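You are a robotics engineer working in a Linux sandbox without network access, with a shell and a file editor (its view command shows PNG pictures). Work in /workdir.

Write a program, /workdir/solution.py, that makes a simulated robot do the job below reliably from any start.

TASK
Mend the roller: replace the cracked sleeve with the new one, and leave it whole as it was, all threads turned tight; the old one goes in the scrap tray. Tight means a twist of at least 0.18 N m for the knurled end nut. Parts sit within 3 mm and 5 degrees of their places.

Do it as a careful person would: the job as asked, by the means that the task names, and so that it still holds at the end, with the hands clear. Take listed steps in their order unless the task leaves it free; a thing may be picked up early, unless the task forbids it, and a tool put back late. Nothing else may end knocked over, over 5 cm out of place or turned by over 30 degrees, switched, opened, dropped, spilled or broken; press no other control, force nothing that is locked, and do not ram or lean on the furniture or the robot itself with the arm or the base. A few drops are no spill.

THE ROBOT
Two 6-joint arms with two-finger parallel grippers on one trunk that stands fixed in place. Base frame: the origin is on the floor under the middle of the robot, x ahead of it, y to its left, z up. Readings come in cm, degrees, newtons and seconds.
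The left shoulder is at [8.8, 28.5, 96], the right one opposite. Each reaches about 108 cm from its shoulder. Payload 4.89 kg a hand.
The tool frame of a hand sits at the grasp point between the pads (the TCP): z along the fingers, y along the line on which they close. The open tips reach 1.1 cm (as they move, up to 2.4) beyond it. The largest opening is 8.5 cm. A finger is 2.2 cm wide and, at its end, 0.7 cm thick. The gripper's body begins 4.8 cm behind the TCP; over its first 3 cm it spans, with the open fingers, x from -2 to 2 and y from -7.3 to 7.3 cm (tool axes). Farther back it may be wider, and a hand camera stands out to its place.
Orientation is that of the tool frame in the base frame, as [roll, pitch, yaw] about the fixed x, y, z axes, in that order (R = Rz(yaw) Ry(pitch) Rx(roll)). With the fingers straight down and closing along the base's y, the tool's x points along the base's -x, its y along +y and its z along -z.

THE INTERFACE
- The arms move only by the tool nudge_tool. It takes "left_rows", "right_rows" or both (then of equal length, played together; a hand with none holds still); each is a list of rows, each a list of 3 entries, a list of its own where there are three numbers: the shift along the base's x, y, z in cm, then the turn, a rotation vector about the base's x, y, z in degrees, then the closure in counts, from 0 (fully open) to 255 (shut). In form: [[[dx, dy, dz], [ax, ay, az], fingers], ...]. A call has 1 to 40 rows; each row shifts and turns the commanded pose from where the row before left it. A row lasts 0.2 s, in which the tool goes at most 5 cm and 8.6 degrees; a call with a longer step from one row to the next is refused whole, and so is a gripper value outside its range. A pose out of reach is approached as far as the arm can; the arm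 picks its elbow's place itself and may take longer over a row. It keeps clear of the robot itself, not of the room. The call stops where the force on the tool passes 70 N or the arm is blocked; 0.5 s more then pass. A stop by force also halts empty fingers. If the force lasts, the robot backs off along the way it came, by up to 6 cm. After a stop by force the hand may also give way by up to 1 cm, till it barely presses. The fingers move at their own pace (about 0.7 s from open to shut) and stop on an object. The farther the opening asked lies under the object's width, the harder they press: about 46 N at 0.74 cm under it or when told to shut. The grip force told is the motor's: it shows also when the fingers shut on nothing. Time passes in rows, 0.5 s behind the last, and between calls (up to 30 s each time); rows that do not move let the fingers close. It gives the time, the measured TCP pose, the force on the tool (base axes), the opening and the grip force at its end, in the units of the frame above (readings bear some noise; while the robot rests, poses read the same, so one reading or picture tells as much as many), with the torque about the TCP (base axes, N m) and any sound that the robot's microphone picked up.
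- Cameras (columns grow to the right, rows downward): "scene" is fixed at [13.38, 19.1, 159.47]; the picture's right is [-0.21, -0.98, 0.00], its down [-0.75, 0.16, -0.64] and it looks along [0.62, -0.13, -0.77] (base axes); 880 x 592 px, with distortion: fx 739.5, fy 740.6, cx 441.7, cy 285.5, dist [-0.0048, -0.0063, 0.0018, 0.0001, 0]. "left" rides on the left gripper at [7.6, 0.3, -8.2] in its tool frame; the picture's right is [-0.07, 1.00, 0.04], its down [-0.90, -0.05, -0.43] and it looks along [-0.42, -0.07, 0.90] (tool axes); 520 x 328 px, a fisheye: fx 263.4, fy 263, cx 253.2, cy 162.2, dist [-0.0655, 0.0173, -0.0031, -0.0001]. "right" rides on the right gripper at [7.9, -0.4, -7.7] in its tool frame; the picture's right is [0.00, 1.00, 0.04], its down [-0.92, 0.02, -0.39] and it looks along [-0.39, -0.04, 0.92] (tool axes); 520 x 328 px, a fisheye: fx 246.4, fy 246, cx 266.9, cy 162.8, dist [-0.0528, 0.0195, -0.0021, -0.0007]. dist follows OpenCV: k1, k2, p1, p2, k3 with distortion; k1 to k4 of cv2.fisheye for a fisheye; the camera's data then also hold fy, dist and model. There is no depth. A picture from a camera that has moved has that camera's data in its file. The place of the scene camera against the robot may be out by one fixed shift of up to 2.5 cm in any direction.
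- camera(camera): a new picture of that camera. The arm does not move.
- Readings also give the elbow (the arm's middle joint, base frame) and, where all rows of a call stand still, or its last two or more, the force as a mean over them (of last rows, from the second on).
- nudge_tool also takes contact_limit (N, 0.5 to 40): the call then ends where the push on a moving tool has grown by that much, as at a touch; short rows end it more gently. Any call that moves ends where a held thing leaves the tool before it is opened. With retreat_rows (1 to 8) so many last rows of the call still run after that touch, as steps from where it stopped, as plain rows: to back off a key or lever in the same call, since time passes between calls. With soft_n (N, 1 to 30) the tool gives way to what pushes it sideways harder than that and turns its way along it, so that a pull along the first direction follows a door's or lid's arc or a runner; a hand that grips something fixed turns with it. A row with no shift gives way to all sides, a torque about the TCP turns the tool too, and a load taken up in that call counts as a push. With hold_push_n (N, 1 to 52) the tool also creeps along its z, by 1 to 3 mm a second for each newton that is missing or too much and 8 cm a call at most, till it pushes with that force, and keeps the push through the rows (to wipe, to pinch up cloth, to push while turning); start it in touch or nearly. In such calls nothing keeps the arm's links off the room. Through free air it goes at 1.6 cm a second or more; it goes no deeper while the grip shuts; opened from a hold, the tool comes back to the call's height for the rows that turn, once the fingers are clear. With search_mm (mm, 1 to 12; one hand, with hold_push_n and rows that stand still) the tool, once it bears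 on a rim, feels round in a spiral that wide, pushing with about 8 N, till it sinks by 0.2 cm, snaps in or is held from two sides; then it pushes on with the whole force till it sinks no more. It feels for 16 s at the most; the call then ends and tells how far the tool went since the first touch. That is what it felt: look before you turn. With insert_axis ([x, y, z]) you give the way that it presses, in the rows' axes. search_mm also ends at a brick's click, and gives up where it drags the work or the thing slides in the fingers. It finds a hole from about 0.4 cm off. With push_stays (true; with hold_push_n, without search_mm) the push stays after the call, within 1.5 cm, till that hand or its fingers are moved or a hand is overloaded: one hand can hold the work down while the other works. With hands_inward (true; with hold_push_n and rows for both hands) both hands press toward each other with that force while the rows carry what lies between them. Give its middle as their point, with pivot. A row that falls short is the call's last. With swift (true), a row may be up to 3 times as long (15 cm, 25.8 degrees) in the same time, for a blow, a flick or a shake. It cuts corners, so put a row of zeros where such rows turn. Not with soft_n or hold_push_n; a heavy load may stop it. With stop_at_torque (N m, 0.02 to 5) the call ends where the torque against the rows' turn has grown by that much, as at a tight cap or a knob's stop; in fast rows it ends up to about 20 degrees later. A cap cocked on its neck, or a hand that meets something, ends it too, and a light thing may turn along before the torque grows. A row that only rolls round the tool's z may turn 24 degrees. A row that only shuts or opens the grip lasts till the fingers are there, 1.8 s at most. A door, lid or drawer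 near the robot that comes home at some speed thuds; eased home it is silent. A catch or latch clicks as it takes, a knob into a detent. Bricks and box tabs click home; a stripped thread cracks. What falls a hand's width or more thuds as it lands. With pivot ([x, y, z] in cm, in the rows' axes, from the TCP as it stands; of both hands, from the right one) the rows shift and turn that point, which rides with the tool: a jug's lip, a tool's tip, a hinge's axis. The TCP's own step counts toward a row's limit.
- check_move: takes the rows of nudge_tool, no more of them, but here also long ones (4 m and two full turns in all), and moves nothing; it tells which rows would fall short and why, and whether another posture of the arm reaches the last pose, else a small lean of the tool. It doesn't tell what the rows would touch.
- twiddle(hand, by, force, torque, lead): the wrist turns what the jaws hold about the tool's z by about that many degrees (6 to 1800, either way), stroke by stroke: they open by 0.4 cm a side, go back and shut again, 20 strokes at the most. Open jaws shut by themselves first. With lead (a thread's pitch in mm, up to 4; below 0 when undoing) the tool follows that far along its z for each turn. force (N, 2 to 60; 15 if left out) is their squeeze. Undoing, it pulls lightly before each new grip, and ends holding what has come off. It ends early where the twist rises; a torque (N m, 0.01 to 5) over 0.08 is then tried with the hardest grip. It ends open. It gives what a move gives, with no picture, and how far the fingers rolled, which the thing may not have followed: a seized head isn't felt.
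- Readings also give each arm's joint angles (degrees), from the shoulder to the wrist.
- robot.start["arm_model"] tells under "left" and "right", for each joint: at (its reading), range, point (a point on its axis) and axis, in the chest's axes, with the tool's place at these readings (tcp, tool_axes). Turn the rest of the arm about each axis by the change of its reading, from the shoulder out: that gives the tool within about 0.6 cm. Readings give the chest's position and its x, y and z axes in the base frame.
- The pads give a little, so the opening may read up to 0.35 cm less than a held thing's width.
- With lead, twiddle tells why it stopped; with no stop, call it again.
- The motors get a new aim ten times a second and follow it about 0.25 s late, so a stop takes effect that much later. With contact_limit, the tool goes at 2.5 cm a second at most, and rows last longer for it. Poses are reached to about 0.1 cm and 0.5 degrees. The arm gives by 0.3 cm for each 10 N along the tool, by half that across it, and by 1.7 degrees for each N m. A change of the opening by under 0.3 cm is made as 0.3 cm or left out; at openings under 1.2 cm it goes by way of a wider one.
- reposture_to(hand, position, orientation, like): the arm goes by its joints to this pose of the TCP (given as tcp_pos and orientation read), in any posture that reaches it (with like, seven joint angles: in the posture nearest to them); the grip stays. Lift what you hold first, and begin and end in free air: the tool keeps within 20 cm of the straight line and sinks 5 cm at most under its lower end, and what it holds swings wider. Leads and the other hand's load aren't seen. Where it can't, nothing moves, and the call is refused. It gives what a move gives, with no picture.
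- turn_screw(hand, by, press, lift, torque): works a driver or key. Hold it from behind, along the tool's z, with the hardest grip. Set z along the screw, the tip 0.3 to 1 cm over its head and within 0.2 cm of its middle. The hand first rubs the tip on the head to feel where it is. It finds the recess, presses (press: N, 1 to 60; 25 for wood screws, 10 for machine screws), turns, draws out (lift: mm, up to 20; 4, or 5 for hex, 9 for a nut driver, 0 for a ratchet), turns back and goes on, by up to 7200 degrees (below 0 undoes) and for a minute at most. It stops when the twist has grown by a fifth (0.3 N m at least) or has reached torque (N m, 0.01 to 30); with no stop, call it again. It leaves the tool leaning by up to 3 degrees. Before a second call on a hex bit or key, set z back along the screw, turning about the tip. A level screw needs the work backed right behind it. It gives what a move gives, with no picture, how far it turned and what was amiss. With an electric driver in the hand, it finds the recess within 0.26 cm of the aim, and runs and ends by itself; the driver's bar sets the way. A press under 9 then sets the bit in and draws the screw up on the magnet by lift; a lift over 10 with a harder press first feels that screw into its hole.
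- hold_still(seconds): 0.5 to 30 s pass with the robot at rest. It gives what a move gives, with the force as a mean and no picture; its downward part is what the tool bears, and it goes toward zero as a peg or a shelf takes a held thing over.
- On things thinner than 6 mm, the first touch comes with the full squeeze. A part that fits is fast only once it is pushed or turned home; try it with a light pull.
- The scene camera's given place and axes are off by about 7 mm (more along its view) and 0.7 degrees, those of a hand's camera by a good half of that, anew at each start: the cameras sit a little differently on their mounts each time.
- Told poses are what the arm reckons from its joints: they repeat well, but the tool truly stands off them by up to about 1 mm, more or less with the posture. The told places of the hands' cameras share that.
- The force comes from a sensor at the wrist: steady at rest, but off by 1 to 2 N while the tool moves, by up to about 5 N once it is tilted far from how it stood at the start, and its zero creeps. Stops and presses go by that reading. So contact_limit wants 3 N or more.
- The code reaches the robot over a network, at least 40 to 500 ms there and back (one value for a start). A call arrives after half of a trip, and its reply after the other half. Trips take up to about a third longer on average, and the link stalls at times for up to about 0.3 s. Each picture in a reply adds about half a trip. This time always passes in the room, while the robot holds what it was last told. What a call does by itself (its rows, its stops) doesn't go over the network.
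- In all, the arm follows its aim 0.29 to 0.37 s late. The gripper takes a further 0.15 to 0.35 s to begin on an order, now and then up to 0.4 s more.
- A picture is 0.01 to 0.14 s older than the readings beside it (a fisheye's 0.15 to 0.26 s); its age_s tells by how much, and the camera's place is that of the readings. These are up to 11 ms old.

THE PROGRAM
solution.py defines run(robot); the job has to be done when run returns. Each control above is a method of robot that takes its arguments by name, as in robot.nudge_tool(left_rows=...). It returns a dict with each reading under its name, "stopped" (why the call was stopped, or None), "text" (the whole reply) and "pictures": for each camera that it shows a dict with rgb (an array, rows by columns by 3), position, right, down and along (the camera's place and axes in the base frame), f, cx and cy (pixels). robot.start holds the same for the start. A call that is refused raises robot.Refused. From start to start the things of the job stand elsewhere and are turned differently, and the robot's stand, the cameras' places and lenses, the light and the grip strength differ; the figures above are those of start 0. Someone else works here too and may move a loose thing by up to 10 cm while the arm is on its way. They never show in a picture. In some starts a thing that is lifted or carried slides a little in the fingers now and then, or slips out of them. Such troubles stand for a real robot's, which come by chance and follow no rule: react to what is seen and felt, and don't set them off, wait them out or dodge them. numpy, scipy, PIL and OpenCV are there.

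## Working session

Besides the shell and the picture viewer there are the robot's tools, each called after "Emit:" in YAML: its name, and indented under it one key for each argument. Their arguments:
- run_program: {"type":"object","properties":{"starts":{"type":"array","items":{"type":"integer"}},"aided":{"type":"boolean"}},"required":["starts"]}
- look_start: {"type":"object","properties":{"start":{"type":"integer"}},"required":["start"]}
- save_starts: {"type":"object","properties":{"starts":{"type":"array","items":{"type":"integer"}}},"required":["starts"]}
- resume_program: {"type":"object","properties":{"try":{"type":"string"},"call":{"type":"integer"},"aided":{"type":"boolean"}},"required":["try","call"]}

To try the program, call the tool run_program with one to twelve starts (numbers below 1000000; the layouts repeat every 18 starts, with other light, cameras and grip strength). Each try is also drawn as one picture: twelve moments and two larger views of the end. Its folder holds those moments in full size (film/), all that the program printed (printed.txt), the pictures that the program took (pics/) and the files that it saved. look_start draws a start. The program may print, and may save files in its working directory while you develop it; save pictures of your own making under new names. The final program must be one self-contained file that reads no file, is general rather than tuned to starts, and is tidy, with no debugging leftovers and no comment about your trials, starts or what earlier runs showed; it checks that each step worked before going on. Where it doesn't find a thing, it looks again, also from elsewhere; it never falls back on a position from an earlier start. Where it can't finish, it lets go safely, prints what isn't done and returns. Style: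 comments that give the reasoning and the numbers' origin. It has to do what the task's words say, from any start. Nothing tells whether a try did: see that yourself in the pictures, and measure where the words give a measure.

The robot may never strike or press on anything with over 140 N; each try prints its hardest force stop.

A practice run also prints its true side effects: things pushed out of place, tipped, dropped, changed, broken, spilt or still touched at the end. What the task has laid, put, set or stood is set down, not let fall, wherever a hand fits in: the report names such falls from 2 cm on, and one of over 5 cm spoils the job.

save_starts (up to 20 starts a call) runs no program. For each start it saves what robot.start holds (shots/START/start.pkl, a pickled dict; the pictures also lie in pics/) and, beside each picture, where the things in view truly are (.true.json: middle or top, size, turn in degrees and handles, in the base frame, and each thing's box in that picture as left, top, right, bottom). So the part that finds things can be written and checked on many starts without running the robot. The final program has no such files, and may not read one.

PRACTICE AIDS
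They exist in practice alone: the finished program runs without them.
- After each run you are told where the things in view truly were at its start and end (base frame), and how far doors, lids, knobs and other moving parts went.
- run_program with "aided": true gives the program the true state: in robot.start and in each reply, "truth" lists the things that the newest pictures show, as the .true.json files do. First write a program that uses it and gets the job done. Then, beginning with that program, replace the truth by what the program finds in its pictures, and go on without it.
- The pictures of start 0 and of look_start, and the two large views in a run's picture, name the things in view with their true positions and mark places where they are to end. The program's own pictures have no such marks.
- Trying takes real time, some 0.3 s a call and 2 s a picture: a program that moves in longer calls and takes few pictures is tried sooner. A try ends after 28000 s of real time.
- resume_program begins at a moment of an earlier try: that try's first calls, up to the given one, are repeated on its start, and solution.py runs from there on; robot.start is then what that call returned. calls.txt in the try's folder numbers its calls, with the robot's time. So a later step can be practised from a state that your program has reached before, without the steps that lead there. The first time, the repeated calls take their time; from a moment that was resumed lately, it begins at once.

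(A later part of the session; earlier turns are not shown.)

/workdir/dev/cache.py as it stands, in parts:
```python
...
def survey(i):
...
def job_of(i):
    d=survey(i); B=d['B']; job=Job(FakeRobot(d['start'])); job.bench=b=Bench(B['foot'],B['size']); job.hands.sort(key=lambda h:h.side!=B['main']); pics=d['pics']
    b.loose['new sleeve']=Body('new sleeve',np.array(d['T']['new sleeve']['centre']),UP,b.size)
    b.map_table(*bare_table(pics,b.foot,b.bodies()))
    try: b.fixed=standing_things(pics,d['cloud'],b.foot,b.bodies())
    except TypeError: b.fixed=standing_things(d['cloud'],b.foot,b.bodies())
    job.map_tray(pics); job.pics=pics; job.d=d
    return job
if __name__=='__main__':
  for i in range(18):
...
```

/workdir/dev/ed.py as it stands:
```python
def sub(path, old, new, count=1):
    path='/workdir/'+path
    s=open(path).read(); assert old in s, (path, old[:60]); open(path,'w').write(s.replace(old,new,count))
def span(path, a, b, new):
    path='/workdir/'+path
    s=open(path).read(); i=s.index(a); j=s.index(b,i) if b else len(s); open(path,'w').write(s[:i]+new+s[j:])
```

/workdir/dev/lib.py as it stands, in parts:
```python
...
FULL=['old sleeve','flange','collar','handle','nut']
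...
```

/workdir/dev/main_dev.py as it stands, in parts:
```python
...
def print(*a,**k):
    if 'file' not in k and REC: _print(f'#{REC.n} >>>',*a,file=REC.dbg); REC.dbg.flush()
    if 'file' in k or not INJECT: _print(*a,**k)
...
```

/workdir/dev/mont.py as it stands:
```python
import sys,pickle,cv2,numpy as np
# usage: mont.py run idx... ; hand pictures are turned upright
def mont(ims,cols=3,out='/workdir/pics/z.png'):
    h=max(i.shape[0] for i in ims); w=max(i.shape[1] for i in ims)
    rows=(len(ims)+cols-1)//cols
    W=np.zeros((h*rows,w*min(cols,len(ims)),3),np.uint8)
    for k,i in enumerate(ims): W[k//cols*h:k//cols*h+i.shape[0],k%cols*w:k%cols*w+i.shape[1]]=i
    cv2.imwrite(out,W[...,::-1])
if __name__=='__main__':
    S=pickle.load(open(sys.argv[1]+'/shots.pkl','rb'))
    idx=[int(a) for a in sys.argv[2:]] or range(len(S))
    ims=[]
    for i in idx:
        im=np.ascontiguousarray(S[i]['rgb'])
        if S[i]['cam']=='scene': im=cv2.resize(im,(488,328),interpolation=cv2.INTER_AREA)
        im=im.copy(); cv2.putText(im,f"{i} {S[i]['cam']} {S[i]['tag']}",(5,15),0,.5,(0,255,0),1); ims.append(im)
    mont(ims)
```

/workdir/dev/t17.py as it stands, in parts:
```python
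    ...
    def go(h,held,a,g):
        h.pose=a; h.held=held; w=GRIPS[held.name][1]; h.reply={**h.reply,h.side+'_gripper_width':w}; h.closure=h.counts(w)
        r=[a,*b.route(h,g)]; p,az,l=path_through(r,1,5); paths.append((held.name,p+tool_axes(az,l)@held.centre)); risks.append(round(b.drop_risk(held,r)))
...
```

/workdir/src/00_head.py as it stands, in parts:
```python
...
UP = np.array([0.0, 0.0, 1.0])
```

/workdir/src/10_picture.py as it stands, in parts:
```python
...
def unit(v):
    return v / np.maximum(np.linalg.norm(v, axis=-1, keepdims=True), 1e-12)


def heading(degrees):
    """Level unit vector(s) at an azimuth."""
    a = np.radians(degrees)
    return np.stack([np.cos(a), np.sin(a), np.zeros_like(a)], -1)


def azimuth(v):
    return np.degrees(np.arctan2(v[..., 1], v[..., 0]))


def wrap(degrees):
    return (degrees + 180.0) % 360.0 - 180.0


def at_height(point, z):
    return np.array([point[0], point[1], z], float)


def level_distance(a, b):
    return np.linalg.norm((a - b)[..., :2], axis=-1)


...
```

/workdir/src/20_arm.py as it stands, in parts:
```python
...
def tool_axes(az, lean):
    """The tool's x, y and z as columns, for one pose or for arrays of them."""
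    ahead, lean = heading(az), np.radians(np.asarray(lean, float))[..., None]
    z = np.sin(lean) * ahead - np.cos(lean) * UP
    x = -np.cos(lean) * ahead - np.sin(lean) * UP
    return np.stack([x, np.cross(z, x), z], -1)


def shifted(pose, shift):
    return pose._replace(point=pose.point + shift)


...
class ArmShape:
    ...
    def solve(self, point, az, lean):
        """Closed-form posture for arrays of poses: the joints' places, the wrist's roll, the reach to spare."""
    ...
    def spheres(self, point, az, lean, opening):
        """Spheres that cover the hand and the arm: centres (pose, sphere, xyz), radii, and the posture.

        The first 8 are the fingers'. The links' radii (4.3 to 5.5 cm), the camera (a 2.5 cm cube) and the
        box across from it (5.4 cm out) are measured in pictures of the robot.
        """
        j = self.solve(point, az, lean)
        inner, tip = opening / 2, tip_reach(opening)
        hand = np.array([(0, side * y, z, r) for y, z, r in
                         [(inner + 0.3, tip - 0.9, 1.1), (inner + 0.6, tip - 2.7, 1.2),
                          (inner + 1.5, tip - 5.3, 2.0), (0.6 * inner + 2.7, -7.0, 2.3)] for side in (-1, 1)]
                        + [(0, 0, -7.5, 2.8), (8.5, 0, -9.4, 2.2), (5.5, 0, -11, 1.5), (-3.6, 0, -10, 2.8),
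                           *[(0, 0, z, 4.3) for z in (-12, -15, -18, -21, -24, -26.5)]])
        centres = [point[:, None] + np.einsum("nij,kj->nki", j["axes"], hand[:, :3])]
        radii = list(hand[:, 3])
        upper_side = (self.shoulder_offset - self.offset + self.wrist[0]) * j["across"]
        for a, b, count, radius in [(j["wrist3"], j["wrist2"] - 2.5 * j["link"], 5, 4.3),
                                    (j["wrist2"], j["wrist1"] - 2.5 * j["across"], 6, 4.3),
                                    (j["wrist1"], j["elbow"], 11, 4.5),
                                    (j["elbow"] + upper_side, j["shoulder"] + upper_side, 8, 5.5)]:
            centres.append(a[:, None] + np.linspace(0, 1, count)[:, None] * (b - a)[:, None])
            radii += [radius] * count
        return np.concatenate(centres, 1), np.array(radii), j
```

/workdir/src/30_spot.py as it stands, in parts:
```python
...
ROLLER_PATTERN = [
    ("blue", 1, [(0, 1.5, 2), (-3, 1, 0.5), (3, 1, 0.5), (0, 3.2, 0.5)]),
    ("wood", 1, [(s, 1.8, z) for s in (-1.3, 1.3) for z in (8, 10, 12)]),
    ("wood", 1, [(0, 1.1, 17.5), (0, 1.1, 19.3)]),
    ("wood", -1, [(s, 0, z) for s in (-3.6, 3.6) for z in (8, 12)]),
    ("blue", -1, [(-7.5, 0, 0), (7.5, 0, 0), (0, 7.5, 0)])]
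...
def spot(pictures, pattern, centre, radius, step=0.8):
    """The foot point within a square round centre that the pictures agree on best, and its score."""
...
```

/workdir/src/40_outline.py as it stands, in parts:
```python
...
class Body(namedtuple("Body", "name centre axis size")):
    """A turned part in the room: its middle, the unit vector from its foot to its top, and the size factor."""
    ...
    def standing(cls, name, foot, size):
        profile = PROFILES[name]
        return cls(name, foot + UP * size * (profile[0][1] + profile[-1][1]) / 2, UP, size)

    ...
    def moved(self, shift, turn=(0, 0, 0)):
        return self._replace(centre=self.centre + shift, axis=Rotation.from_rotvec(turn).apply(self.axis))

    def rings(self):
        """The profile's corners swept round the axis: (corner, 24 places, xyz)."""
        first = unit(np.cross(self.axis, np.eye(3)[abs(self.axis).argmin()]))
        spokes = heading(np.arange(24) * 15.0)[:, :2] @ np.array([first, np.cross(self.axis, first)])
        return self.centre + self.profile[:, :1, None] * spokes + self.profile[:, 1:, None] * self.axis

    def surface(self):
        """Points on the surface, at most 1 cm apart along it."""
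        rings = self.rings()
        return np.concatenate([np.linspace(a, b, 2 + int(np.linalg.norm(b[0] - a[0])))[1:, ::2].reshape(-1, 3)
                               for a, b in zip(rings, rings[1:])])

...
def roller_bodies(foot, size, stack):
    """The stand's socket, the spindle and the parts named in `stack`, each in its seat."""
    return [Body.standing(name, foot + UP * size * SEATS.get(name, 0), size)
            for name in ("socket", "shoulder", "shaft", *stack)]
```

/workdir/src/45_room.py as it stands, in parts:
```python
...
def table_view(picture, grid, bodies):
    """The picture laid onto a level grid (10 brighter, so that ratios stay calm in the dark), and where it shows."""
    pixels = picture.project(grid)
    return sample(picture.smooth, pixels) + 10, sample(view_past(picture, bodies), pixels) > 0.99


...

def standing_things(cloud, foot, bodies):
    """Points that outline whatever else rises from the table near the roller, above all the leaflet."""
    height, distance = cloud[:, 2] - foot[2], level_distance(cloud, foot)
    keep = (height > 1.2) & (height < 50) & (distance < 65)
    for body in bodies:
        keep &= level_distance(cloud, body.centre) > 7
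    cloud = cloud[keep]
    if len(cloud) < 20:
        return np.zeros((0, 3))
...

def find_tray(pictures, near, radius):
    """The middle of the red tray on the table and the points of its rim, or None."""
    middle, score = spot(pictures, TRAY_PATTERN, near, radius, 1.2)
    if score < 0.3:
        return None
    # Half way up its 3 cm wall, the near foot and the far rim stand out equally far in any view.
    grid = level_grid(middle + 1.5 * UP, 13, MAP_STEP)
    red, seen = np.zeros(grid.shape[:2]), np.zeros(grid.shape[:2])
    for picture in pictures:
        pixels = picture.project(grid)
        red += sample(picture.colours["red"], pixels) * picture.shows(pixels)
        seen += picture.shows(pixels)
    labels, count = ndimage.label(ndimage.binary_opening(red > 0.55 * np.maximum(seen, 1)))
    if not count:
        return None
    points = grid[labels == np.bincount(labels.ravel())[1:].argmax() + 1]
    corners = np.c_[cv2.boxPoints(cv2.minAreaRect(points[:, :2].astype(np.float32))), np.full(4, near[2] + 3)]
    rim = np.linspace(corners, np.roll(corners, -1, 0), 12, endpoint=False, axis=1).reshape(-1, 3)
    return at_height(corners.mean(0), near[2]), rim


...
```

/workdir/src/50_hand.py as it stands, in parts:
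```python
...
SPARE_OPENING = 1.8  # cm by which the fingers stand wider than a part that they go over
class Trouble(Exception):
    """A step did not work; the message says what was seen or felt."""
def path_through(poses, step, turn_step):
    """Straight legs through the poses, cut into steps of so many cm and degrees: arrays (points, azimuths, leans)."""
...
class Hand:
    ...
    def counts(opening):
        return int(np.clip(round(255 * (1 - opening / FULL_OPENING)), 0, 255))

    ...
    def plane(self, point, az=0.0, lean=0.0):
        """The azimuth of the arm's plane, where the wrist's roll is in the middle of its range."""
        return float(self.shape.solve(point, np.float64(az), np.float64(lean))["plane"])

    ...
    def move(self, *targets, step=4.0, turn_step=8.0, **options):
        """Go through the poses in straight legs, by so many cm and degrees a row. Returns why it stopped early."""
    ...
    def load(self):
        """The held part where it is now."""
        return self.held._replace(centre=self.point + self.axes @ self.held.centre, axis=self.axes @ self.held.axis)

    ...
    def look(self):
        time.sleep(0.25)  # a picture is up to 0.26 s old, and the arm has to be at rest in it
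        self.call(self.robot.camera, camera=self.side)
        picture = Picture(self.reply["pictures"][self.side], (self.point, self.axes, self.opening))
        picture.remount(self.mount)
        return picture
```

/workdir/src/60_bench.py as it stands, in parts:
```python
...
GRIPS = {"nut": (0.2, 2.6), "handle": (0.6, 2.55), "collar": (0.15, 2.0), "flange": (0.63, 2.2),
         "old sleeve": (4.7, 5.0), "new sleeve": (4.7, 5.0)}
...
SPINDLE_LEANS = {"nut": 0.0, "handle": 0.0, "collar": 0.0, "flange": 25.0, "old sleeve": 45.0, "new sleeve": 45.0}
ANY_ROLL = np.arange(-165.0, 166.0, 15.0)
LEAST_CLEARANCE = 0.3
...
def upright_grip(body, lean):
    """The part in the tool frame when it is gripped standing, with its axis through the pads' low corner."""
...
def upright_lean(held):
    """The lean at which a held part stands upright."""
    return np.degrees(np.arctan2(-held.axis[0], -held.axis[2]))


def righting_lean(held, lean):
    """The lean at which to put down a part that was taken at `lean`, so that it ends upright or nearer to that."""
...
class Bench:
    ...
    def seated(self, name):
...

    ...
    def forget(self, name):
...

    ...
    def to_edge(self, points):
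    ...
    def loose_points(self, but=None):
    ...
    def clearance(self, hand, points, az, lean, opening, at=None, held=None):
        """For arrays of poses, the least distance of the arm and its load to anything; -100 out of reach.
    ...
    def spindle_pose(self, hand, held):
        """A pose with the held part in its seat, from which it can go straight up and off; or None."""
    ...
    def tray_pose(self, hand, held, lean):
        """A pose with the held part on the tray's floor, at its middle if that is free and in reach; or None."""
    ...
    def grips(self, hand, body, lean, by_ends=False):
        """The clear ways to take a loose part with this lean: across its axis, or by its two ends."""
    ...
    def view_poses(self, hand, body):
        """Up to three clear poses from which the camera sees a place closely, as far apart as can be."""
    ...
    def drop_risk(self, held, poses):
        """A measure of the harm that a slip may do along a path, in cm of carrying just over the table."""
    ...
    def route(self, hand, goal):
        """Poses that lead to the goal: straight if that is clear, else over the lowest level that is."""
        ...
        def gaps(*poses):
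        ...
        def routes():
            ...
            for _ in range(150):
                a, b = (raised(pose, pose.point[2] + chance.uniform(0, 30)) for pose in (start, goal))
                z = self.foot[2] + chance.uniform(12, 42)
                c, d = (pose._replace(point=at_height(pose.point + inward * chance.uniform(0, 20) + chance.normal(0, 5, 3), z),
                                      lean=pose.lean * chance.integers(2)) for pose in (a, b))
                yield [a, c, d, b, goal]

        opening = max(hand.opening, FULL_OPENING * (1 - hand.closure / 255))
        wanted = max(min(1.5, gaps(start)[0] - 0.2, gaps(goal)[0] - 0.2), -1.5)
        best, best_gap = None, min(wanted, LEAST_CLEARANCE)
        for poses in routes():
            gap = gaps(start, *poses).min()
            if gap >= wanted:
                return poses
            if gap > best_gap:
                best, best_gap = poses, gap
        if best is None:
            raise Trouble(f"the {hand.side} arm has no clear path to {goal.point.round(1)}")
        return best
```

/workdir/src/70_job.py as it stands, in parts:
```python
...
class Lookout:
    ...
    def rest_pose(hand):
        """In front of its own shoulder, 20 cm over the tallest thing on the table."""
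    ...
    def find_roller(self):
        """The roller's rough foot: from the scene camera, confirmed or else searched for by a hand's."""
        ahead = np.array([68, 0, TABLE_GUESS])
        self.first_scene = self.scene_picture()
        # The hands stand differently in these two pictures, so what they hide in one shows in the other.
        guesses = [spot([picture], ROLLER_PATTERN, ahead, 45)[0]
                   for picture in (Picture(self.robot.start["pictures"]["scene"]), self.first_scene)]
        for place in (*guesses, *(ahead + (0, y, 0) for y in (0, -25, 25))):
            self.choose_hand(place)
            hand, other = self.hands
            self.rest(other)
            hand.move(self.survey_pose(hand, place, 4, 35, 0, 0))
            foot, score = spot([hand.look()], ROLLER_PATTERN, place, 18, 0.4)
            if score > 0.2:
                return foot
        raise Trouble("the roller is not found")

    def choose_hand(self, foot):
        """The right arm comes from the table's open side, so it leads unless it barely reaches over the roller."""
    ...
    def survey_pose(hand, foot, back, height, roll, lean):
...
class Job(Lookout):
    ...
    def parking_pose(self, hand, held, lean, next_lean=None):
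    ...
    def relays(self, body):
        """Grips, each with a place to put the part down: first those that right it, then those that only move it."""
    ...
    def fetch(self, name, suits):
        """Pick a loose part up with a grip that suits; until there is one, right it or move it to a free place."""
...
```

```bash
cd /workdir/dev; cat > t20.py <<'E'
from cache import *
ims=[]
for i in range(18):
    d=survey(i); foot=d['B']['foot']; cloud=d['cloud']; l=d['T']['leaflet']
    bodies=roller_bodies(foot,1,FULL)+[Body('new sleeve',np.array(d['T']['new sleeve']['centre']),UP,1)]
    pts=standing_things(cloud,foot,bodies); F=pts[-31*21:].reshape(31,21,3); along=unit(F[-1,0]-F[0,0]); slope=unit(F[0,-1]-F[0,0]); o=F[15,0]
    g=o+np.arange(-32,32,0.15)[None,:,None]*along+np.arange(36,-3,-0.15)[:,None,None]*slope
    V=[table_view(p,g,bodies) for p in d['pics']]
    im=(sum(c*s[...,None] for c,s in V)/np.maximum(sum(s*1 for c,s in V),1)[...,None]-10).clip(0,255).astype(np.uint8)
    for q in pts[:-31*21]: cv2.circle(im,(int(((q-o)@along+32)/0.15),int((36-(q-o)@slope)/0.15)),1,(255,0,0) if abs((q-o)@np.cross(along,slope))<0.7 else (0,0,255),-1)
    c=(np.array(l['centre'])-o)@along
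    for e in (c-l['size'][0]/2,c+l['size'][0]/2): im[-12:,int(np.clip((e+32)/0.15,0,425))]=(0,255,0)
    for e in (F[0,0],F[-1,0]): im[:12,int(((e-o)@along+32)/0.15)]=(255,0,255)
    cv2.putText(im,str(i),(3,25),0,0.8,(255,0,0),2); ims.append(im)
    print(i,round(wrap(2*(azimuth(along)-l['yaw']))/2,1),round(np.degrees(np.arcsin(slope[2])),1), round((np.array(l['centre'])-o)@unit(slope*(1,1,0))-l['size'][1]/2,1),end=' | ')
mont(ims,4)
E
python3 t20.py
```

```text
0 0.3 59.9 0.4 | 1 0.1 59.1 0.4 | 2 -0.2 60.0 0.3 | 3 -1.1 59.9 0.3 | 4 0.1 59.9 0.3 | 5 -0.6 59.8 0.3 | 6 -0.2 58.8 0.4 | 7 -0.5 59.8 0.2 | 8 -0.3 59.9 0.3 | 9 0.2 59.8 0.3 | 10 -0.1 59.7 0.3 | 11 0.0 59.9 0.3 | 12 -0.4 59.7 0.2 | 13 0.1 59.7 0.3 | 14 0.1 59.7 0.2 | 15 -0.9 60.1 0.3 | 16 -0.4 60.0 0.2 | 17 -0.1 60.0 -0.0 | 
```

View /workdir/pics/z.png

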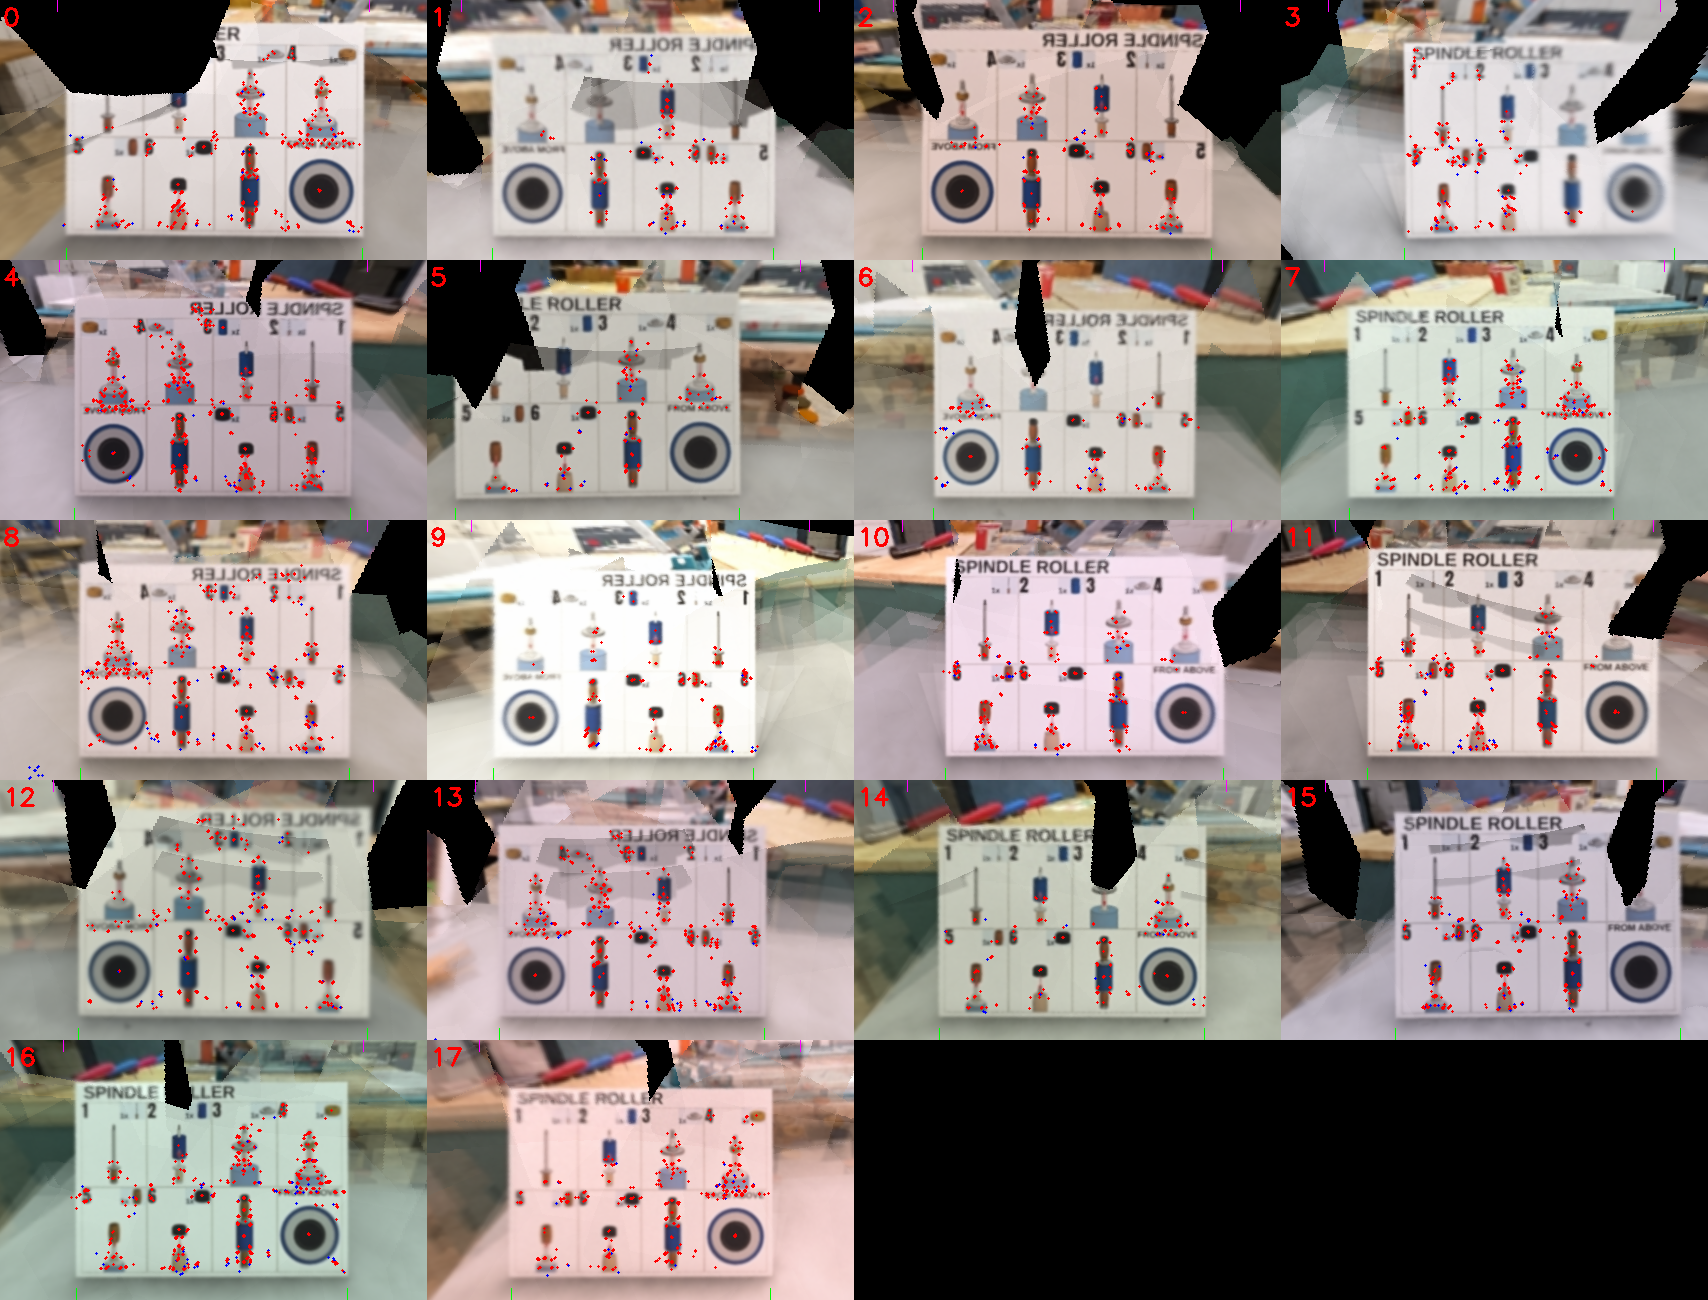

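```bash
cd /workdir/dev; python3 - <<'E'
from ed import *
span('src/45_room.py','def standing_things','def find_tray','''def standing_things(pictures, cloud, foot, bodies):
    """Points that outline whatever else rises from the table near the roller, above all the leaflet."""
    height, distance = cloud[:, 2] - foot[2], level_distance(cloud, foot)
    keep = (height > 1.2) & (height < 50) & (distance < 65)
    for body in bodies:
        keep &= level_distance(cloud, body.centre) > 7
    cloud = cloud[keep]
    if len(cloud) < 20:
        return np.zeros((0, 3))
    # False matches lie alone; true spots are found again by several pairs of pictures.
    cloud = cloud[cKDTree(cloud).query(cloud, 5)[0][:, -1] < 2.0]
    high = cloud[cloud[:, 2] > foot[2] + 3.5]
    return cloud if len(high) < 20 else np.concatenate([cloud, leaflet_board(pictures, high, foot[2], bodies)])


def leaflet_board(pictures, spots, table_z, bodies):
    """Points all over the leaflet's board. It has spots only where it is printed: the steep plane with the most."""
    trios = spots[np.random.default_rng(0).integers(len(spots), size=(600, 3))]
    normals = unit(np.cross(trios[:, 1] - trios[:, 0], trios[:, 2] - trios[:, 0]))
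    on_plane = abs(normals @ spots.T - np.sum(normals * trios[:, 0], 1, keepdims=True)) < 0.7
    spots = spots[on_plane[np.argmax(on_plane.sum(1) * (abs(abs(normals[:, 2]) - 0.45) < 0.3))]]
    middle = spots.mean(0)
    normal = np.linalg.svd(spots - middle, full_matrices=False)[2][2]
    along = unit(np.cross(UP, normal))
    slope = np.cross(normal, along)

    def board(places, heights):
        return middle + places[:, None] * along + (heights + table_z - middle[2])[:, None, None] * slope / slope[2]

    # Its ends are the pair of steps in brightness, 36 to 48 cm apart, that has all the print between them.
    places = np.arange(-40, 40, 0.25)
    colours, shown = map(np.array, zip(*(table_view(p, board(places, np.arange(2, 14, 0.5)), bodies) for p in pictures)))
    light = np.log(colours.mean(-1))
    steps = np.mean(np.clip(light[..., 4:] - light[..., :-4], -0.15, 0.15) * shown[..., 4:] * shown[..., :-4], (0, 1))
    first, last = np.meshgrid(places[2:-2], places[2:-2], indexing="ij")
    low, high = np.percentile((spots - middle) @ along, (2, 98))
    score = np.where((abs(last - first - 42) < 6) & (first < low + 1) & (last > high - 1), steps[:, None] - steps, -1)
    first, last = (first.flat[score.argmax()], last.flat[score.argmax()]) if score.max() > 0 else (low - 10, high + 10)
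    # It stands 0.63 times as high as it is wide.
    return board(np.linspace(first - 0.5, last + 0.5, 36), np.linspace(0, 0.66 * (last - first), 24)).reshape(-1, 3)


''')
sub('src/70_job.py','standing_things(cloud,','standing_things(pictures, cloud,')
E
cat > t20.py <<'E'
from cache import *
for i in range(18):
    d=survey(i); foot=d['B']['foot']; cloud=d['cloud']; l=d['T']['leaflet']
    bodies=roller_bodies(foot,1,FULL)+[Body('new sleeve',np.array(d['T']['new sleeve']['centre']),UP,1)]
    pts=standing_things(d['pics'],cloud,foot,bodies); F=pts[-36*24:].reshape(24,36,3); along=unit(F[0,-1]-F[0,0]); c=np.array(l['centre']); w=l['size'][0]/2
    rest=pts[:-36*24]; off=rest[cKDTree(F.reshape(-1,3)).query(rest)[0]>2]; off=off[level_distance(off,foot)<22]
    print(i,round(-(F[0,0]-c)@along-w,1),round((F[0,-1]-c)@along-w,1),round(F[-1,0,2]-l['foot_top_z'][1],1),len(off),(off-foot)[:3].round(0).tolist())
E
python3 t20.py
```

```text
0 0.3 0.4 1.0 0 []
1 0.4 0.6 1.2 2 [[21.0, -6.0, 3.0], [21.0, -6.0, 2.0]]
2 0.6 0.5 1.3 0 []
3 0.3 0.2 0.9 0 []
4 0.6 0.8 1.4 0 []
5 0.5 0.4 1.1 0 []
6 0.2 0.8 1.3 10 [[18.0, -10.0, 2.0], [18.0, -10.0, 2.0], [19.0, -11.0, 3.0]]
7 0.5 0.9 1.4 0 []
8 0.7 0.6 1.4 8 [[9.0, -16.0, 2.0], [10.0, -17.0, 1.0], [9.0, -17.0, 4.0]]
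9 0.7 1.0 1.6 0 []
10 0.7 0.5 1.2 0 []
11 0.5 0.7 1.3 0 []
12 0.8 0.4 1.4 0 []
13 -1.9 0.8 -0.3 0 []
14 0.7 0.8 1.3 0 []
15 0.6 0.7 1.4 0 []
16 0.8 0.5 1.4 1 [[21.0, 5.0, 2.0]]
17 1.0 0.9 1.5 0 []
```

```bash
cd /workdir/dev; python3 - <<'E'
from ed import *
sub('src/45_room.py','''    steps = np.mean(np.clip(light[..., 4:] - light[..., :-4], -0.15, 0.15) * shown[..., 4:] * shown[..., :-4], (0, 1))
''','''    steps = np.clip(light[..., 4:] - light[..., :-4], -0.3, 0.3) * shown[..., 4:] * shown[..., :-4]
    steps = np.median(steps.sum(0) / np.maximum(shown[..., 2:-2].sum(0), 2), 0)
''')
E
python3 t20.py | cut -c1-20 | tr '\n' '|'
cat > t21.py <<'E'
from cache import *
job=job_of(10); b=job.bench
for h in job.hands:
  print(h.side,h.shape.solve(b.foot+33*UP,0.,0.)['spare'])
  for n in FULL:
    held=upright_grip(b.seated(n),SPINDLE_LEANS[n]); b.stack=FULL[:FULL.index(n)+1]; print(n,b.spindle_pose(h,held))
h=job.hands[0]; az=h.plane(b.foot)+ANY_ROLL
for up in (22,25,28): print(b.clearance(h,np.tile(b.foot+up*UP,(len(az),1)),az,0*az,4.4,'roller'))
E
python3 t21.py; head -12 ../runs/017_start10/dbg.txt; python3 -c "
import pickle,numpy as np
B=pickle.load(open('/workdir/runs/017_start10/bench.pkl','rb')); f=B['fixed']; print(f[-651],f[-1],f[-21],f[-631])"
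```

```text
0 0.8 0.7 1.5 0 []|1 0.4 0.6 1.2 2 [[21|2 0.8 -6.0 -2.9 0 []|3 21.8 -15.8 4.5 0 [|4 12.6 -5.7 5.0 0 []|5 0.8 0.6 1.5 0 []|6 0.4 0.6 1.3 10 [[1|7 0.8 0.6 1.4 0 []|8 0.7 0.6 1.4 8 [[9.|9 0.7 0.5 1.3 0 []|10 0.7 0.7 1.3 0 []|11 0.5 0.7 1.3 0 []|12 0.5 0.9 1.6 0 []|13 9.6 -0.7 6.3 1 [[|14 0.7 0.8 1.3 0 []|15 0.6 0.4 1.2 0 []|16 0.8 0.5 1.4 1 [[2|17 1.0 0.9 1.5 0 []|right -4.2024570527319725
old sleeve Pose(point=array([76.09, 12.54, 85.32]), az=np.float64(104.67880162547316), lean=np.float64(45.0))
flange Pose(point=array([75.57, 13.44, 89.45]), az=np.float64(-30.32119837452686), lean=np.float64(25.000000000000004))
collar None
handle None
nut None
left 8.18184497802143
old sleeve Pose(point=array([76.06, 13.95, 85.32]), az=np.float64(-102.13995486253015), lean=np.float64(45.0))
flange Pose(point=array([75.69, 13.57, 89.45]), az=np.float64(-57.13995486253016), lean=np.float64(25.000000000000004))
collar Pose(point=array([75.91, 13.24, 90.  ]), az=np.float64(-57.13995486253015), lean=np.float64(-0.0))
handle Pose(point=array([75.91, 13.24, 91.27]), az=np.float64(-57.13995486253015), lean=np.float64(-0.0))
nut Pose(point=array([75.91, 13.24, 95.2 ]), az=np.float64(-57.13995486253015), lean=np.float64(-0.0))
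[-100. -100. -100. -100. -100. -100. -100. -100. -100. -100. -100. -100. -100. -100. -100. -100. -100. -100. -100. -100. -100. -100. -100.]
[-100. -100. -100. -100. -100. -100. -100. -100. -100. -100. -100. -100. -100. -100. -100. -100. -100. -100. -100. -100. -100. -100. -100.]
[-100. -100. -100. -100. -100. -100. -100. -100. -100. -100. -100. -100. -100. -100. -100. -100. -100. -100. -100. -100. -100. -100. -100.]
#3 t4 s0 spot   blue 1 [76.8 12.  73. ] 0.52
#3 t4 s0 spot   blue 1 [76.8 12.  73. ] 0.51
#5 t8 s1 spot   blue 1 [76.  13.6 73. ] 0.11
#7 t10 s2 spot   blue 1 [76.  13.6 73. ] 0.12
#10 t18 s3 spot   blue 1 [75.6 13.2 73. ] 0.58
#32 t55 s14 calibrated   right 0.83 [75.9  13.24 72.22] 0.96 [-0.07  0.28  0.38]
#35 t68 s14 calibrated   right 0.83 [75.91 13.24 72.2 ] 0.96 [-0.07  0.26  0.4 ]
#35 t68 s14 spot   bright blue 11 [63.11 19.64 72.2 ] 0.72
#35 t68 s14 spot   bright blue 11 [63.31 19.44 72.2 ] 0.78
#35 t68 s14 spot   red 11 [ 95.11 -11.96  72.2 ] 0.95
#35 >>> Trouble: the right hand has no room to take the nut on the spindle.
#38 >>> Trouble: the right hand has no room to take the nut on the spindle.
[76.91790025 33.47176584 72.20413196] [127.59142822  20.44309218 102.20413196] [117.75966009   5.88651785  72.20413196] [ 86.74966839  48.02834017 102.20413196]
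```

```bash
cd /workdir/dev; python3 - <<'E'
from ed import *
span('src/45_room.py','    light = np.log(colours.mean(-1))','    first, last = np.meshgrid','''    light = np.sum(np.log(colours.mean(-1)) * shown, 0) / np.maximum(shown.sum(0), 1)
    paper = np.percentile(light, 75, axis=0)  # between the print
    steps = np.clip(paper[4:] - paper[:-4], -0.15, 0.15) * (np.minimum(paper[4:], paper[:-4]) > 3)
''')
E
python3 t20.py | cut -d' ' -f1-3 | tr '\n' '|'; python3 mont.py ../runs/017_start10 1 3
```

```text
0 1.3 0.2|1 0.7 0.6|2 0.6 0.5|3 0.6 0.2|4 0.6 0.8|5 5.3 0.4|6 0.9 0.1|7 1.0 0.4|8 0.7 0.4|9 0.7 0.5|10 0.9 0.2|11 1.0 0.4|12 1.0 0.4|13 4.4 -0.7|14 7.4 0.3|15 10.9 -8.1|16 0.8 0.2|17 7.0 0.9|
```

View /workdir/pics/z.png

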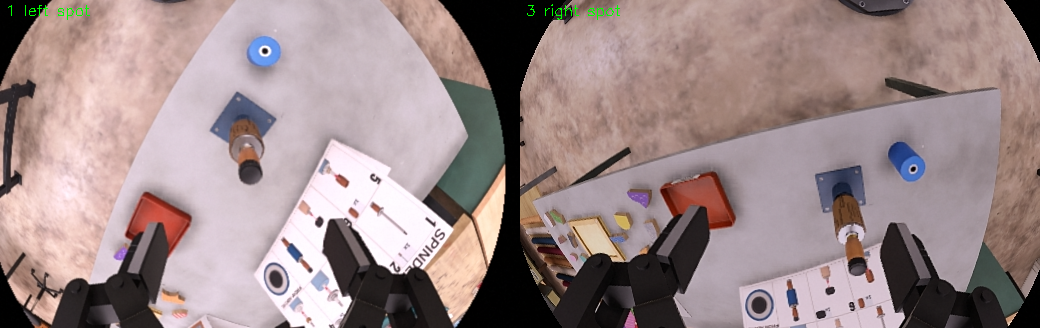

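```bash
cd /workdir/dev; python3 - <<'E'
from ed import *
span('src/45_room.py','    light = np.sum(np.log(colours','    first, last = np.meshgrid','''    paper = ndimage.grey_closing(np.log(colours.mean(-1)), (1, 1, 21))  # the print is wiped out
    steps = np.mean(np.clip(paper[..., 4:] - paper[..., :-4], -0.15, 0.15) * shown[..., 4:] * shown[..., :-4], (0, 1))
''')
E
python3 t20.py | cut -d' ' -f1-3 | tr '\n' '|'; grep -h "s1 spot" ../runs/01[4-7]*/dbg.txt | awk '{print $NF}' | tr '\n' ' ';echo; grep -h "s0 spot" ../runs/01[4-7]*/dbg.txt | awk '{print $NF}' | tr '\n' ' '; echo; grep -h "bright blue 11" ../runs/01[4-7]*/dbg.txt | awk '{print $NF}' | tr '\n' ' '; echo;  grep -h "calibrated" ../runs/01[4-7]*/dbg.txt | awk '{print $6}' | tr '\n' ' '
```

```text
0 0.3 0.4|1 0.4 0.6|2 0.6 0.5|3 0.3 0.2|4 0.8 0.8|5 0.5 0.4|6 0.2 0.8|7 0.5 0.9|8 0.7 0.4|9 0.7 0.8|10 0.7 0.5|11 0.5 0.7|12 0.5 0.4|13 7.1 0.8|14 0.7 0.8|15 0.6 0.4|16 0.6 0.5|17 1.0 0.9|0.35 0.60 0.65 0.56 0.33 0.42 0.57 0.58 0.34 0.44 0.57 0.53 0.11 0.14 0.24 0.54 0.21 0.47 0.30 1.00 0.92 0.75 0.32 0.59 
0.65 0.57 0.98 0.94 0.89 0.92 1.00 1.00 0.65 0.57 0.72 0.71 0.98 0.94 0.42 0.43 0.65 0.57 0.72 0.71 0.98 0.94 0.42 0.43 0.52 0.51 0.54 0.54 0.98 0.97 0.62 0.57 0.51 0.51 0.99 0.99 0.67 0.68 1.00 1.00 0.80 0.83 0.73 0.73 0.90 0.90 0.97 0.98 
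0.90 0.90 0.85 0.94 0.75 0.87 0.72 0.74 0.88 0.91 0.80 0.88 0.83 0.93 0.94 1.00 0.89 0.91 0.79 0.89 0.82 0.93 0.95 0.99 0.72 0.78 0.92 0.92 0.85 0.89 0.82 0.87 0.92 0.92 0.83 0.88 0.60 0.63 0.95 1.00 0.92 0.96 0.93 0.99 0.82 0.85 0.71 0.79 
0.82 0.81 0.77 0.78 0.78 0.80 0.80 0.86 0.80 0.80 0.82 0.82 0.81 0.81 0.76 0.76 0.84 0.84 0.82 0.82 0.80 0.80 0.77 0.77 0.83 0.83 0.83 0.83 0.83 0.82 0.79 0.79 0.83 0.82 0.83 0.83 0.80 0.80 0.80 0.80 0.82 0.82 0.80 0.80 0.83 0.82 0.82 0.81 0.81 0.83 0.83 
```

```bash
cd /workdir/dev; python3 - <<'E'
from ed import *
sub('src/20_arm.py','''        The first 8 are the fingers'. The links' radii (4.3 to 5.5 cm), the camera (a 2.5 cm cube) and the
        box across from it (5.4 cm out) are measured in pictures of the robot.
''','''        The first 8 are the fingers'. The links' radii (4.3 to 5.5 cm), the camera (a 2.5 cm cube) and the
        box across from it (5.4 cm out) are measured in pictures of the robot. The links end in square
        shoulders, so their spheres are 0.7 cm larger and run on past the joints.
''')
sub('src/20_arm.py','''[(j["wrist3"], j["wrist2"] - 2.5 * j["link"], 5, 4.3),
                                    (j["wrist2"], j["wrist1"] - 2.5 * j["across"], 6, 4.3),
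                                    (j["wrist1"], j["elbow"], 11, 4.5),
                                    (j["elbow"] + upper_side, j["shoulder"] + upper_side, 8, 5.5)]''','''[(j["wrist3"], j["wrist2"] - 2.5 * j["link"], 5, 5.0),
                                    (j["wrist2"], j["wrist1"] - 2.5 * j["across"], 6, 5.0),
                                    (j["wrist1"] + 4 * unit(j["wrist1"] - j["elbow"]), j["elbow"], 12, 5.5),
                                    (j["elbow"] + upper_side, j["shoulder"] + upper_side, 8, 6.2)]''')
span('src/60_bench.py','        wanted = max(min(1.5, gaps(start)','        if best is None:','''        # A path keeps 1.5 cm from everything. Only within 7 cm of an end that is tighter may it be as tight.
        ends = [(pose.point, max(gaps(pose)[0] - 0.2, -1.5)) for pose in (start, goal)]
        best, best_gap = None, LEAST_CLEARANCE
        for poses in routes():
            points, clear = path_through([start, *poses], 1.0, 5.0)[0], gaps(start, *poses)
            excused = np.any([(np.linalg.norm(points - end, axis=1) < 7) & (clear >= gap) for end, gap in ends], 0)
            gap = clear[~excused].min(initial=1.5)
            if gap >= 1.5:
                return poses
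            if gap > best_gap:
                best, best_gap = poses, gap
''')
sub('src/70_job.py','''            hand.move(self.survey_pose(hand, place, 4, 35, 0, 0))
            foot, score = spot([hand.look()], ROLLER_PATTERN, place, 18, 0.4)
            if score > 0.2:
''','''            hand.move(self.survey_pose(hand, place, 14, 35, 0, 0))  # from the side, as the pattern is drawn
            foot, score = spot([hand.look()], ROLLER_PATTERN, place, 18, 0.4)
            if score > 0.2:
                self.choose_hand(foot)
                self.rest(self.hands[1])
''')
E
cat > t21.py <<'E'
from cache import *
import sys
def go(b,h,held,a,g,w):
    h.pose=a; h.held=held; h.reply={**h.reply,h.side+'_gripper_width':w}; h.closure=h.counts(w)
    r=[a,*b.route(h,g)]; c=b.clearance(h,*path_through(r,1,5),w,None,held); h.held=None; return r,c
def plan(job,stop=None):
    b=job.bench; out=[]; last={}
    def carry(h,held,a,g):
        r,c=go(b,h,held,a,g,GRIPS[held.name][1]); out.append(f'{h.side[0]}{round(b.drop_risk(held,r))}')
    for name in FULL[::-1]:
        held=upright_grip(b.seated(name),SPINDLE_LEANS[name]); h=job.hands[0]
        if name=='old sleeve': h=next(h for h in job.hands if b.spindle_pose(h,held) and b.tray_pose(h,held,45.))
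        sp=b.spindle_pose(h,held); a=shifted(sp,UP*(b.tip_z+2.5-b.seated(name).lowest)); b.stack.remove(name)
        g=b.tray_pose(h,held,45.) if name=='old sleeve' else job.parking_pose(h,held,sp.lean)
        if not stop: carry(h,held,a,shifted(g,UP*(2+held.length/3)))
        b.loose[name]=held._replace(centre=g.point+tool_axes(*g[1:])@held.centre,axis=UP)
    for name in ['new sleeve']+FULL[1:]:
        if name==stop: return
        if stop: b.forget(name); b.stack.append(name); continue
        grip=next(g for h in job.hands for g in b.grips(h,b.loose[name],SPINDLE_LEANS[name]) if b.spindle_pose(h,g.held)); b.forget(name)
        sp=b.spindle_pose(grip.hand,grip.held); carry(grip.hand,grip.held,shifted(grip.pose,4*UP),shifted(sp,UP*(b.tip_z+3-b.seated(name).lowest))); b.stack.append(name)
    return out
if __name__=='__main__':
  for i in range(18):
    job=job_of(i); job.choose_hand(job.bench.foot); t0=time.time()
    try: print(i,*plan(job),round(time.time()-t0,1))
    except Exception as e: print(i,'FAIL',repr(e),job.bench.stack)
E
python3 t21.py
```

```text
0 l147 l166 l177 l205 l418 l162 l215 l182 l173 l150 6.5
1 l142 l161 l142 l142 l212 l171 l147 l147 l169 l146 4.7
2 r158 r167 r164 r156 r271 r193 r161 r173 r170 r158 4.9
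3 l140 l138 l143 l249 r192 l170 l177 l148 l154 l140 5.1
4 r198 r201 r208 r161 r236 r155 r172 r199 r208 r168 6.7
5 r156 r172 r166 r156 r379 r243 r161 r192 r179 r158 5.8
6 r190 r158 r159 r167 r211 r161 r166 r165 r164 r225 5.2
7 r150 r163 r159 r152 r234 r167 r158 r162 r168 r150 4.8
8 l137 l155 l138 l148 l366 l154 l148 l141 l152 l138 5.7
9 r189 r163 r176 r184 r228 r172 r183 r177 r170 r191 5.1
10 l146 l161 l189 l140 l391 l163 l147 l183 l169 l147 6.0
11 r237 r180 r245 r217 r235 r172 r187 r209 r192 r202 6.5
12 r157 r161 r154 r190 r241 r175 r189 r156 r167 r153 5.5
13 r192 r173 r242 r194 r239 r172 r190 r193 r184 r182 6.0
14 r186 r151 r160 r161 r203 r154 r160 r160 r157 r213 5.2
15 r182 r202 r179 r208 r269 r202 r232 r185 r211 r187 5.1
16 r172 r186 r213 r163 r253 r163 r169 r206 r186 r176 5.4
17 r191 r249 r273 r323 r238 r166 r185 r192 r218 r185 6.6
```

```bash
cd /workdir/dev; cat > t22.py <<'E'
from t21 import *
import copy
# geometric mock: can a part that lies at a random place be brought back to the spindle?
class Mock(Job):
    def to(s,h,g,w):
        h.reply={**h.reply,h.side+'_gripper_width':w}; h.closure=h.counts(w); s.bench.route(h,g); h.pose=g
    def pick_up(s,grip):
        b,h=s.bench,grip.hand; body=b.loose[grip.held.name]
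        s.to(h,grip.pose._replace(point=at_height(grip.pose.point,body.highest+4)),min(8.5,np.ptp(grip.held.rings()[...,1])+SPARE_OPENING))
        b.forget(body.name); h.held=grip.held; h.pose=shifted(grip.pose,4*UP); s.w=grip.width; s.log.append(f'{h.side[0]}{grip.pose.lean:.0f}')
    def set_down(s,h,pose):
        s.to(h,shifted(pose,UP*(2+h.held.length/3)),s.w); A=tool_axes(pose.az,pose.lean)
        body=h.held._replace(centre=pose.point+A@h.held.centre,axis=A@h.held.axis); h.held=None
        if body.axis[2]>0.97 or body.name=='flange' and body.axis[2]>0.25: body=body._replace(axis=UP)
        s.bench.loose[body.name]=body=body.moved(UP*(s.bench.foot[2]-body.lowest)); h.pose=pose._replace(point=at_height(pose.point,body.highest+4)); s.log.append(f'>{pose.lean:.0f}')
def trial(i,rng,base):
    name=rng.choice(['new sleeve','flange','collar','handle','nut']); job=copy.deepcopy(base[name]); b=job.bench; b.forget(name)
    mode=rng.choice({'flange':['up','down'],'nut':['up','down','side','side']}.get(name,['up','side','side']))
    ax={'up':UP,'down':-UP,'side':heading(rng.uniform(0,360))}[mode]; board=b.fixed[-36*24:]
    while 1:
        p=b.lane+np.r_[rng.normal(0,11,2),0]; body=Body(name,p,ax,b.size); body=body.moved(UP*(b.foot[2]-body.lowest)); S=body.surface()
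        if b.to_edge(p)>2 and level_distance(S,b.foot).min()>5 and cKDTree(np.r_[b.loose_points(),b.fixed][:,:2]).query(S[:,:2])[0].min()>0.7 and level_distance(p,b.tray)>8: break
    b.loose[name]=body; job.log=[]; t0=time.time(); res='ok'
    for h in job.hands: h.pose=job.rest_pose(h)
    try:
        if not any(len(b.view_poses(h,Body.standing(name,p,b.size)))>1 for h in job.hands): raise Trouble('no view')
        h=job.fetch(name,lambda grip:b.loose[name].axis[2]>0.99 and b.spindle_pose(grip.hand,grip.held))
        job.to(h,shifted(b.spindle_pose(h,h.held),UP*(b.tip_z+3-b.seated(name).lowest)),job.w)
    except Trouble as e: res=str(e)[:30]
    return dict(i=i,name=str(name),mode=str(mode),body=tuple(body),res=res,log=' '.join(job.log),t=round(time.time()-t0,1),roller=level_distance(S,b.foot).min().round(1),board=cKDTree(board).query(S)[0].min().round(1),other=cKDTree(base[name].bench.loose_points(but=name)).query(S)[0].min().round(1))
def bases(i):
    j=job_of(i); j.choose_hand(j.bench.foot); j.__class__=Mock; del j.pics,j.d; base={}
    for n in ['new sleeve']+FULL[1:]: base[n]=copy.deepcopy(j); plan(base[n],n)
    return base
def work(i):
    rng=np.random.default_rng(i); base=bases(i); return [trial(i,rng,base) for _ in range(12)]
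if __name__=='__main__':
    from multiprocessing import Pool
    R=sum(Pool(2).map(work,range(18)),[]); pickle.dump(R,open('cache/mock.pkl','wb'))
    print('ok',np.mean([r['res']=='ok' for r in R]),'time',np.percentile([r['t'] for r in R],(50,90,100)))
    for r in R:
        if r['res']!='ok': print(*[v if k!='body' else v[1][:2].round(0) for k,v in r.items()])
E
export OMP_NUM_THREADS=1 OPENBLAS_NUM_THREADS=1; time python3 t22.py
```

```text
ok 0.9907407407407407 time [0.7  1.25 2.4 ]
3 nut side [83.  9.] no hand can take the nut as it l0 >0 l0 >0 l0 >0 l0 >0 l0 >0 1.6 8.7 8.4 20.0
8 nut side [88. 11.] no hand can take the nut as it l0 >0 l0 >0 l0 >0 l0 >0 l0 >0 2.0 7.7 12.3 11.2
real	2m6.883s
user	4m6.527s
sys	0m0.665s
```

```bash
cd /workdir/dev; cat > t23.py <<'E'
from t22 import *
R=pickle.load(open('cache/mock.pkl','rb'))
from collections import Counter
print(Counter((r['name'],r['mode'],len(r['log'].split())//2) for r in R))
r=[r for r in R if r['res']!='ok'][0]; job=bases(r['i'])[r['name']]; b=job.bench; job.log=[]
for h in job.hands: h.pose=job.rest_pose(h)
body=b.loose[r['name']]=Body(*r['body'])
for k in range(2):
    g,p=next(job.relays(body)); print(g.held,g.pose,p,upright_lean(g.held)); job.pick_up(g); job.set_down(g.hand,p); body=b.loose[r['name']]; print(body)
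    for h in job.hands:
      for lean in (-50,-45,40,45):
        for g in b.grips(h,body,lean): a=righting_lean(g.held,lean); print(h.side,lean,g.pose.az.round(),a.round(),job.parking_pose(h,g.held,a) is not None)
E
python3 t23.py
```

```text
Counter({('handle', 'side', 1): 28, ('new sleeve', 'side', 1): 24, ('flange', 'up', 0): 21, ('collar', 'side', 1): 20, ('flange', 'down', 1): 17, ('nut', 'down', 2): 15, ('collar', 'up', 0): 15, ('new sleeve', 'up', 0): 13, ('nut', 'side', 1): 12, ('handle', 'up', 0): 12, ('handle', 'side', 2): 10, ('nut', 'up', 0): 9, ('nut', 'side', 2): 6, ('collar', 'side', 2): 6, ('new sleeve', 'side', 2): 2, ('nut', 'up', 1): 2, ('nut', 'side', 5): 2, ('collar', 'up', 1): 2})
Body(name=np.str_('nut'), centre=array([-0.05, -0.  ,  1.79]), axis=array([-1.,  0.,  0.]), size=np.float64(0.934274304273305)) Pose(point=array([83.43,  9.28, 76.75]), az=np.float64(-114.19239317027393), lean=0.0) Pose(point=array([68.82, 14.8 , 76.75]), az=np.float64(-12.122471243515042), lean=0.0) 90.0
Body(name=np.str_('nut'), centre=array([68.86, 14.79, 74.97]), axis=array([ 0.98, -0.21,  0.  ]), size=np.float64(0.934274304273305))
left -45 -12.0 45.0 True
left 40 -12.0 130.0 False
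left 45 -12.0 135.0 False
right -50 168.0 -140.0 False
right -45 168.0 -135.0 False
right 40 -12.0 130.0 False
right 45 -12.0 135.0 False
Body(name=np.str_('nut'), centre=array([-0.05,  0.  ,  1.79]), axis=array([-1.,  0.,  0.]), size=np.float64(0.934274304273305)) Pose(point=array([68.82, 14.8 , 76.75]), az=np.float64(-12.122471243515042), lean=0.0) Pose(point=array([68.82, 14.8 , 76.75]), az=np.float64(-12.122471243515042), lean=0.0) 90.0
Body(name=np.str_('nut'), centre=array([68.86, 14.79, 74.97]), axis=array([ 0.98, -0.21,  0.  ]), size=np.float64(0.934274304273305))
left -45 -12.0 45.0 True
left 40 -12.0 130.0 False
left 45 -12.0 135.0 False
right -50 168.0 -140.0 False
right -45 168.0 -135.0 False
right 40 -12.0 130.0 False
right 45 -12.0 135.0 False
```

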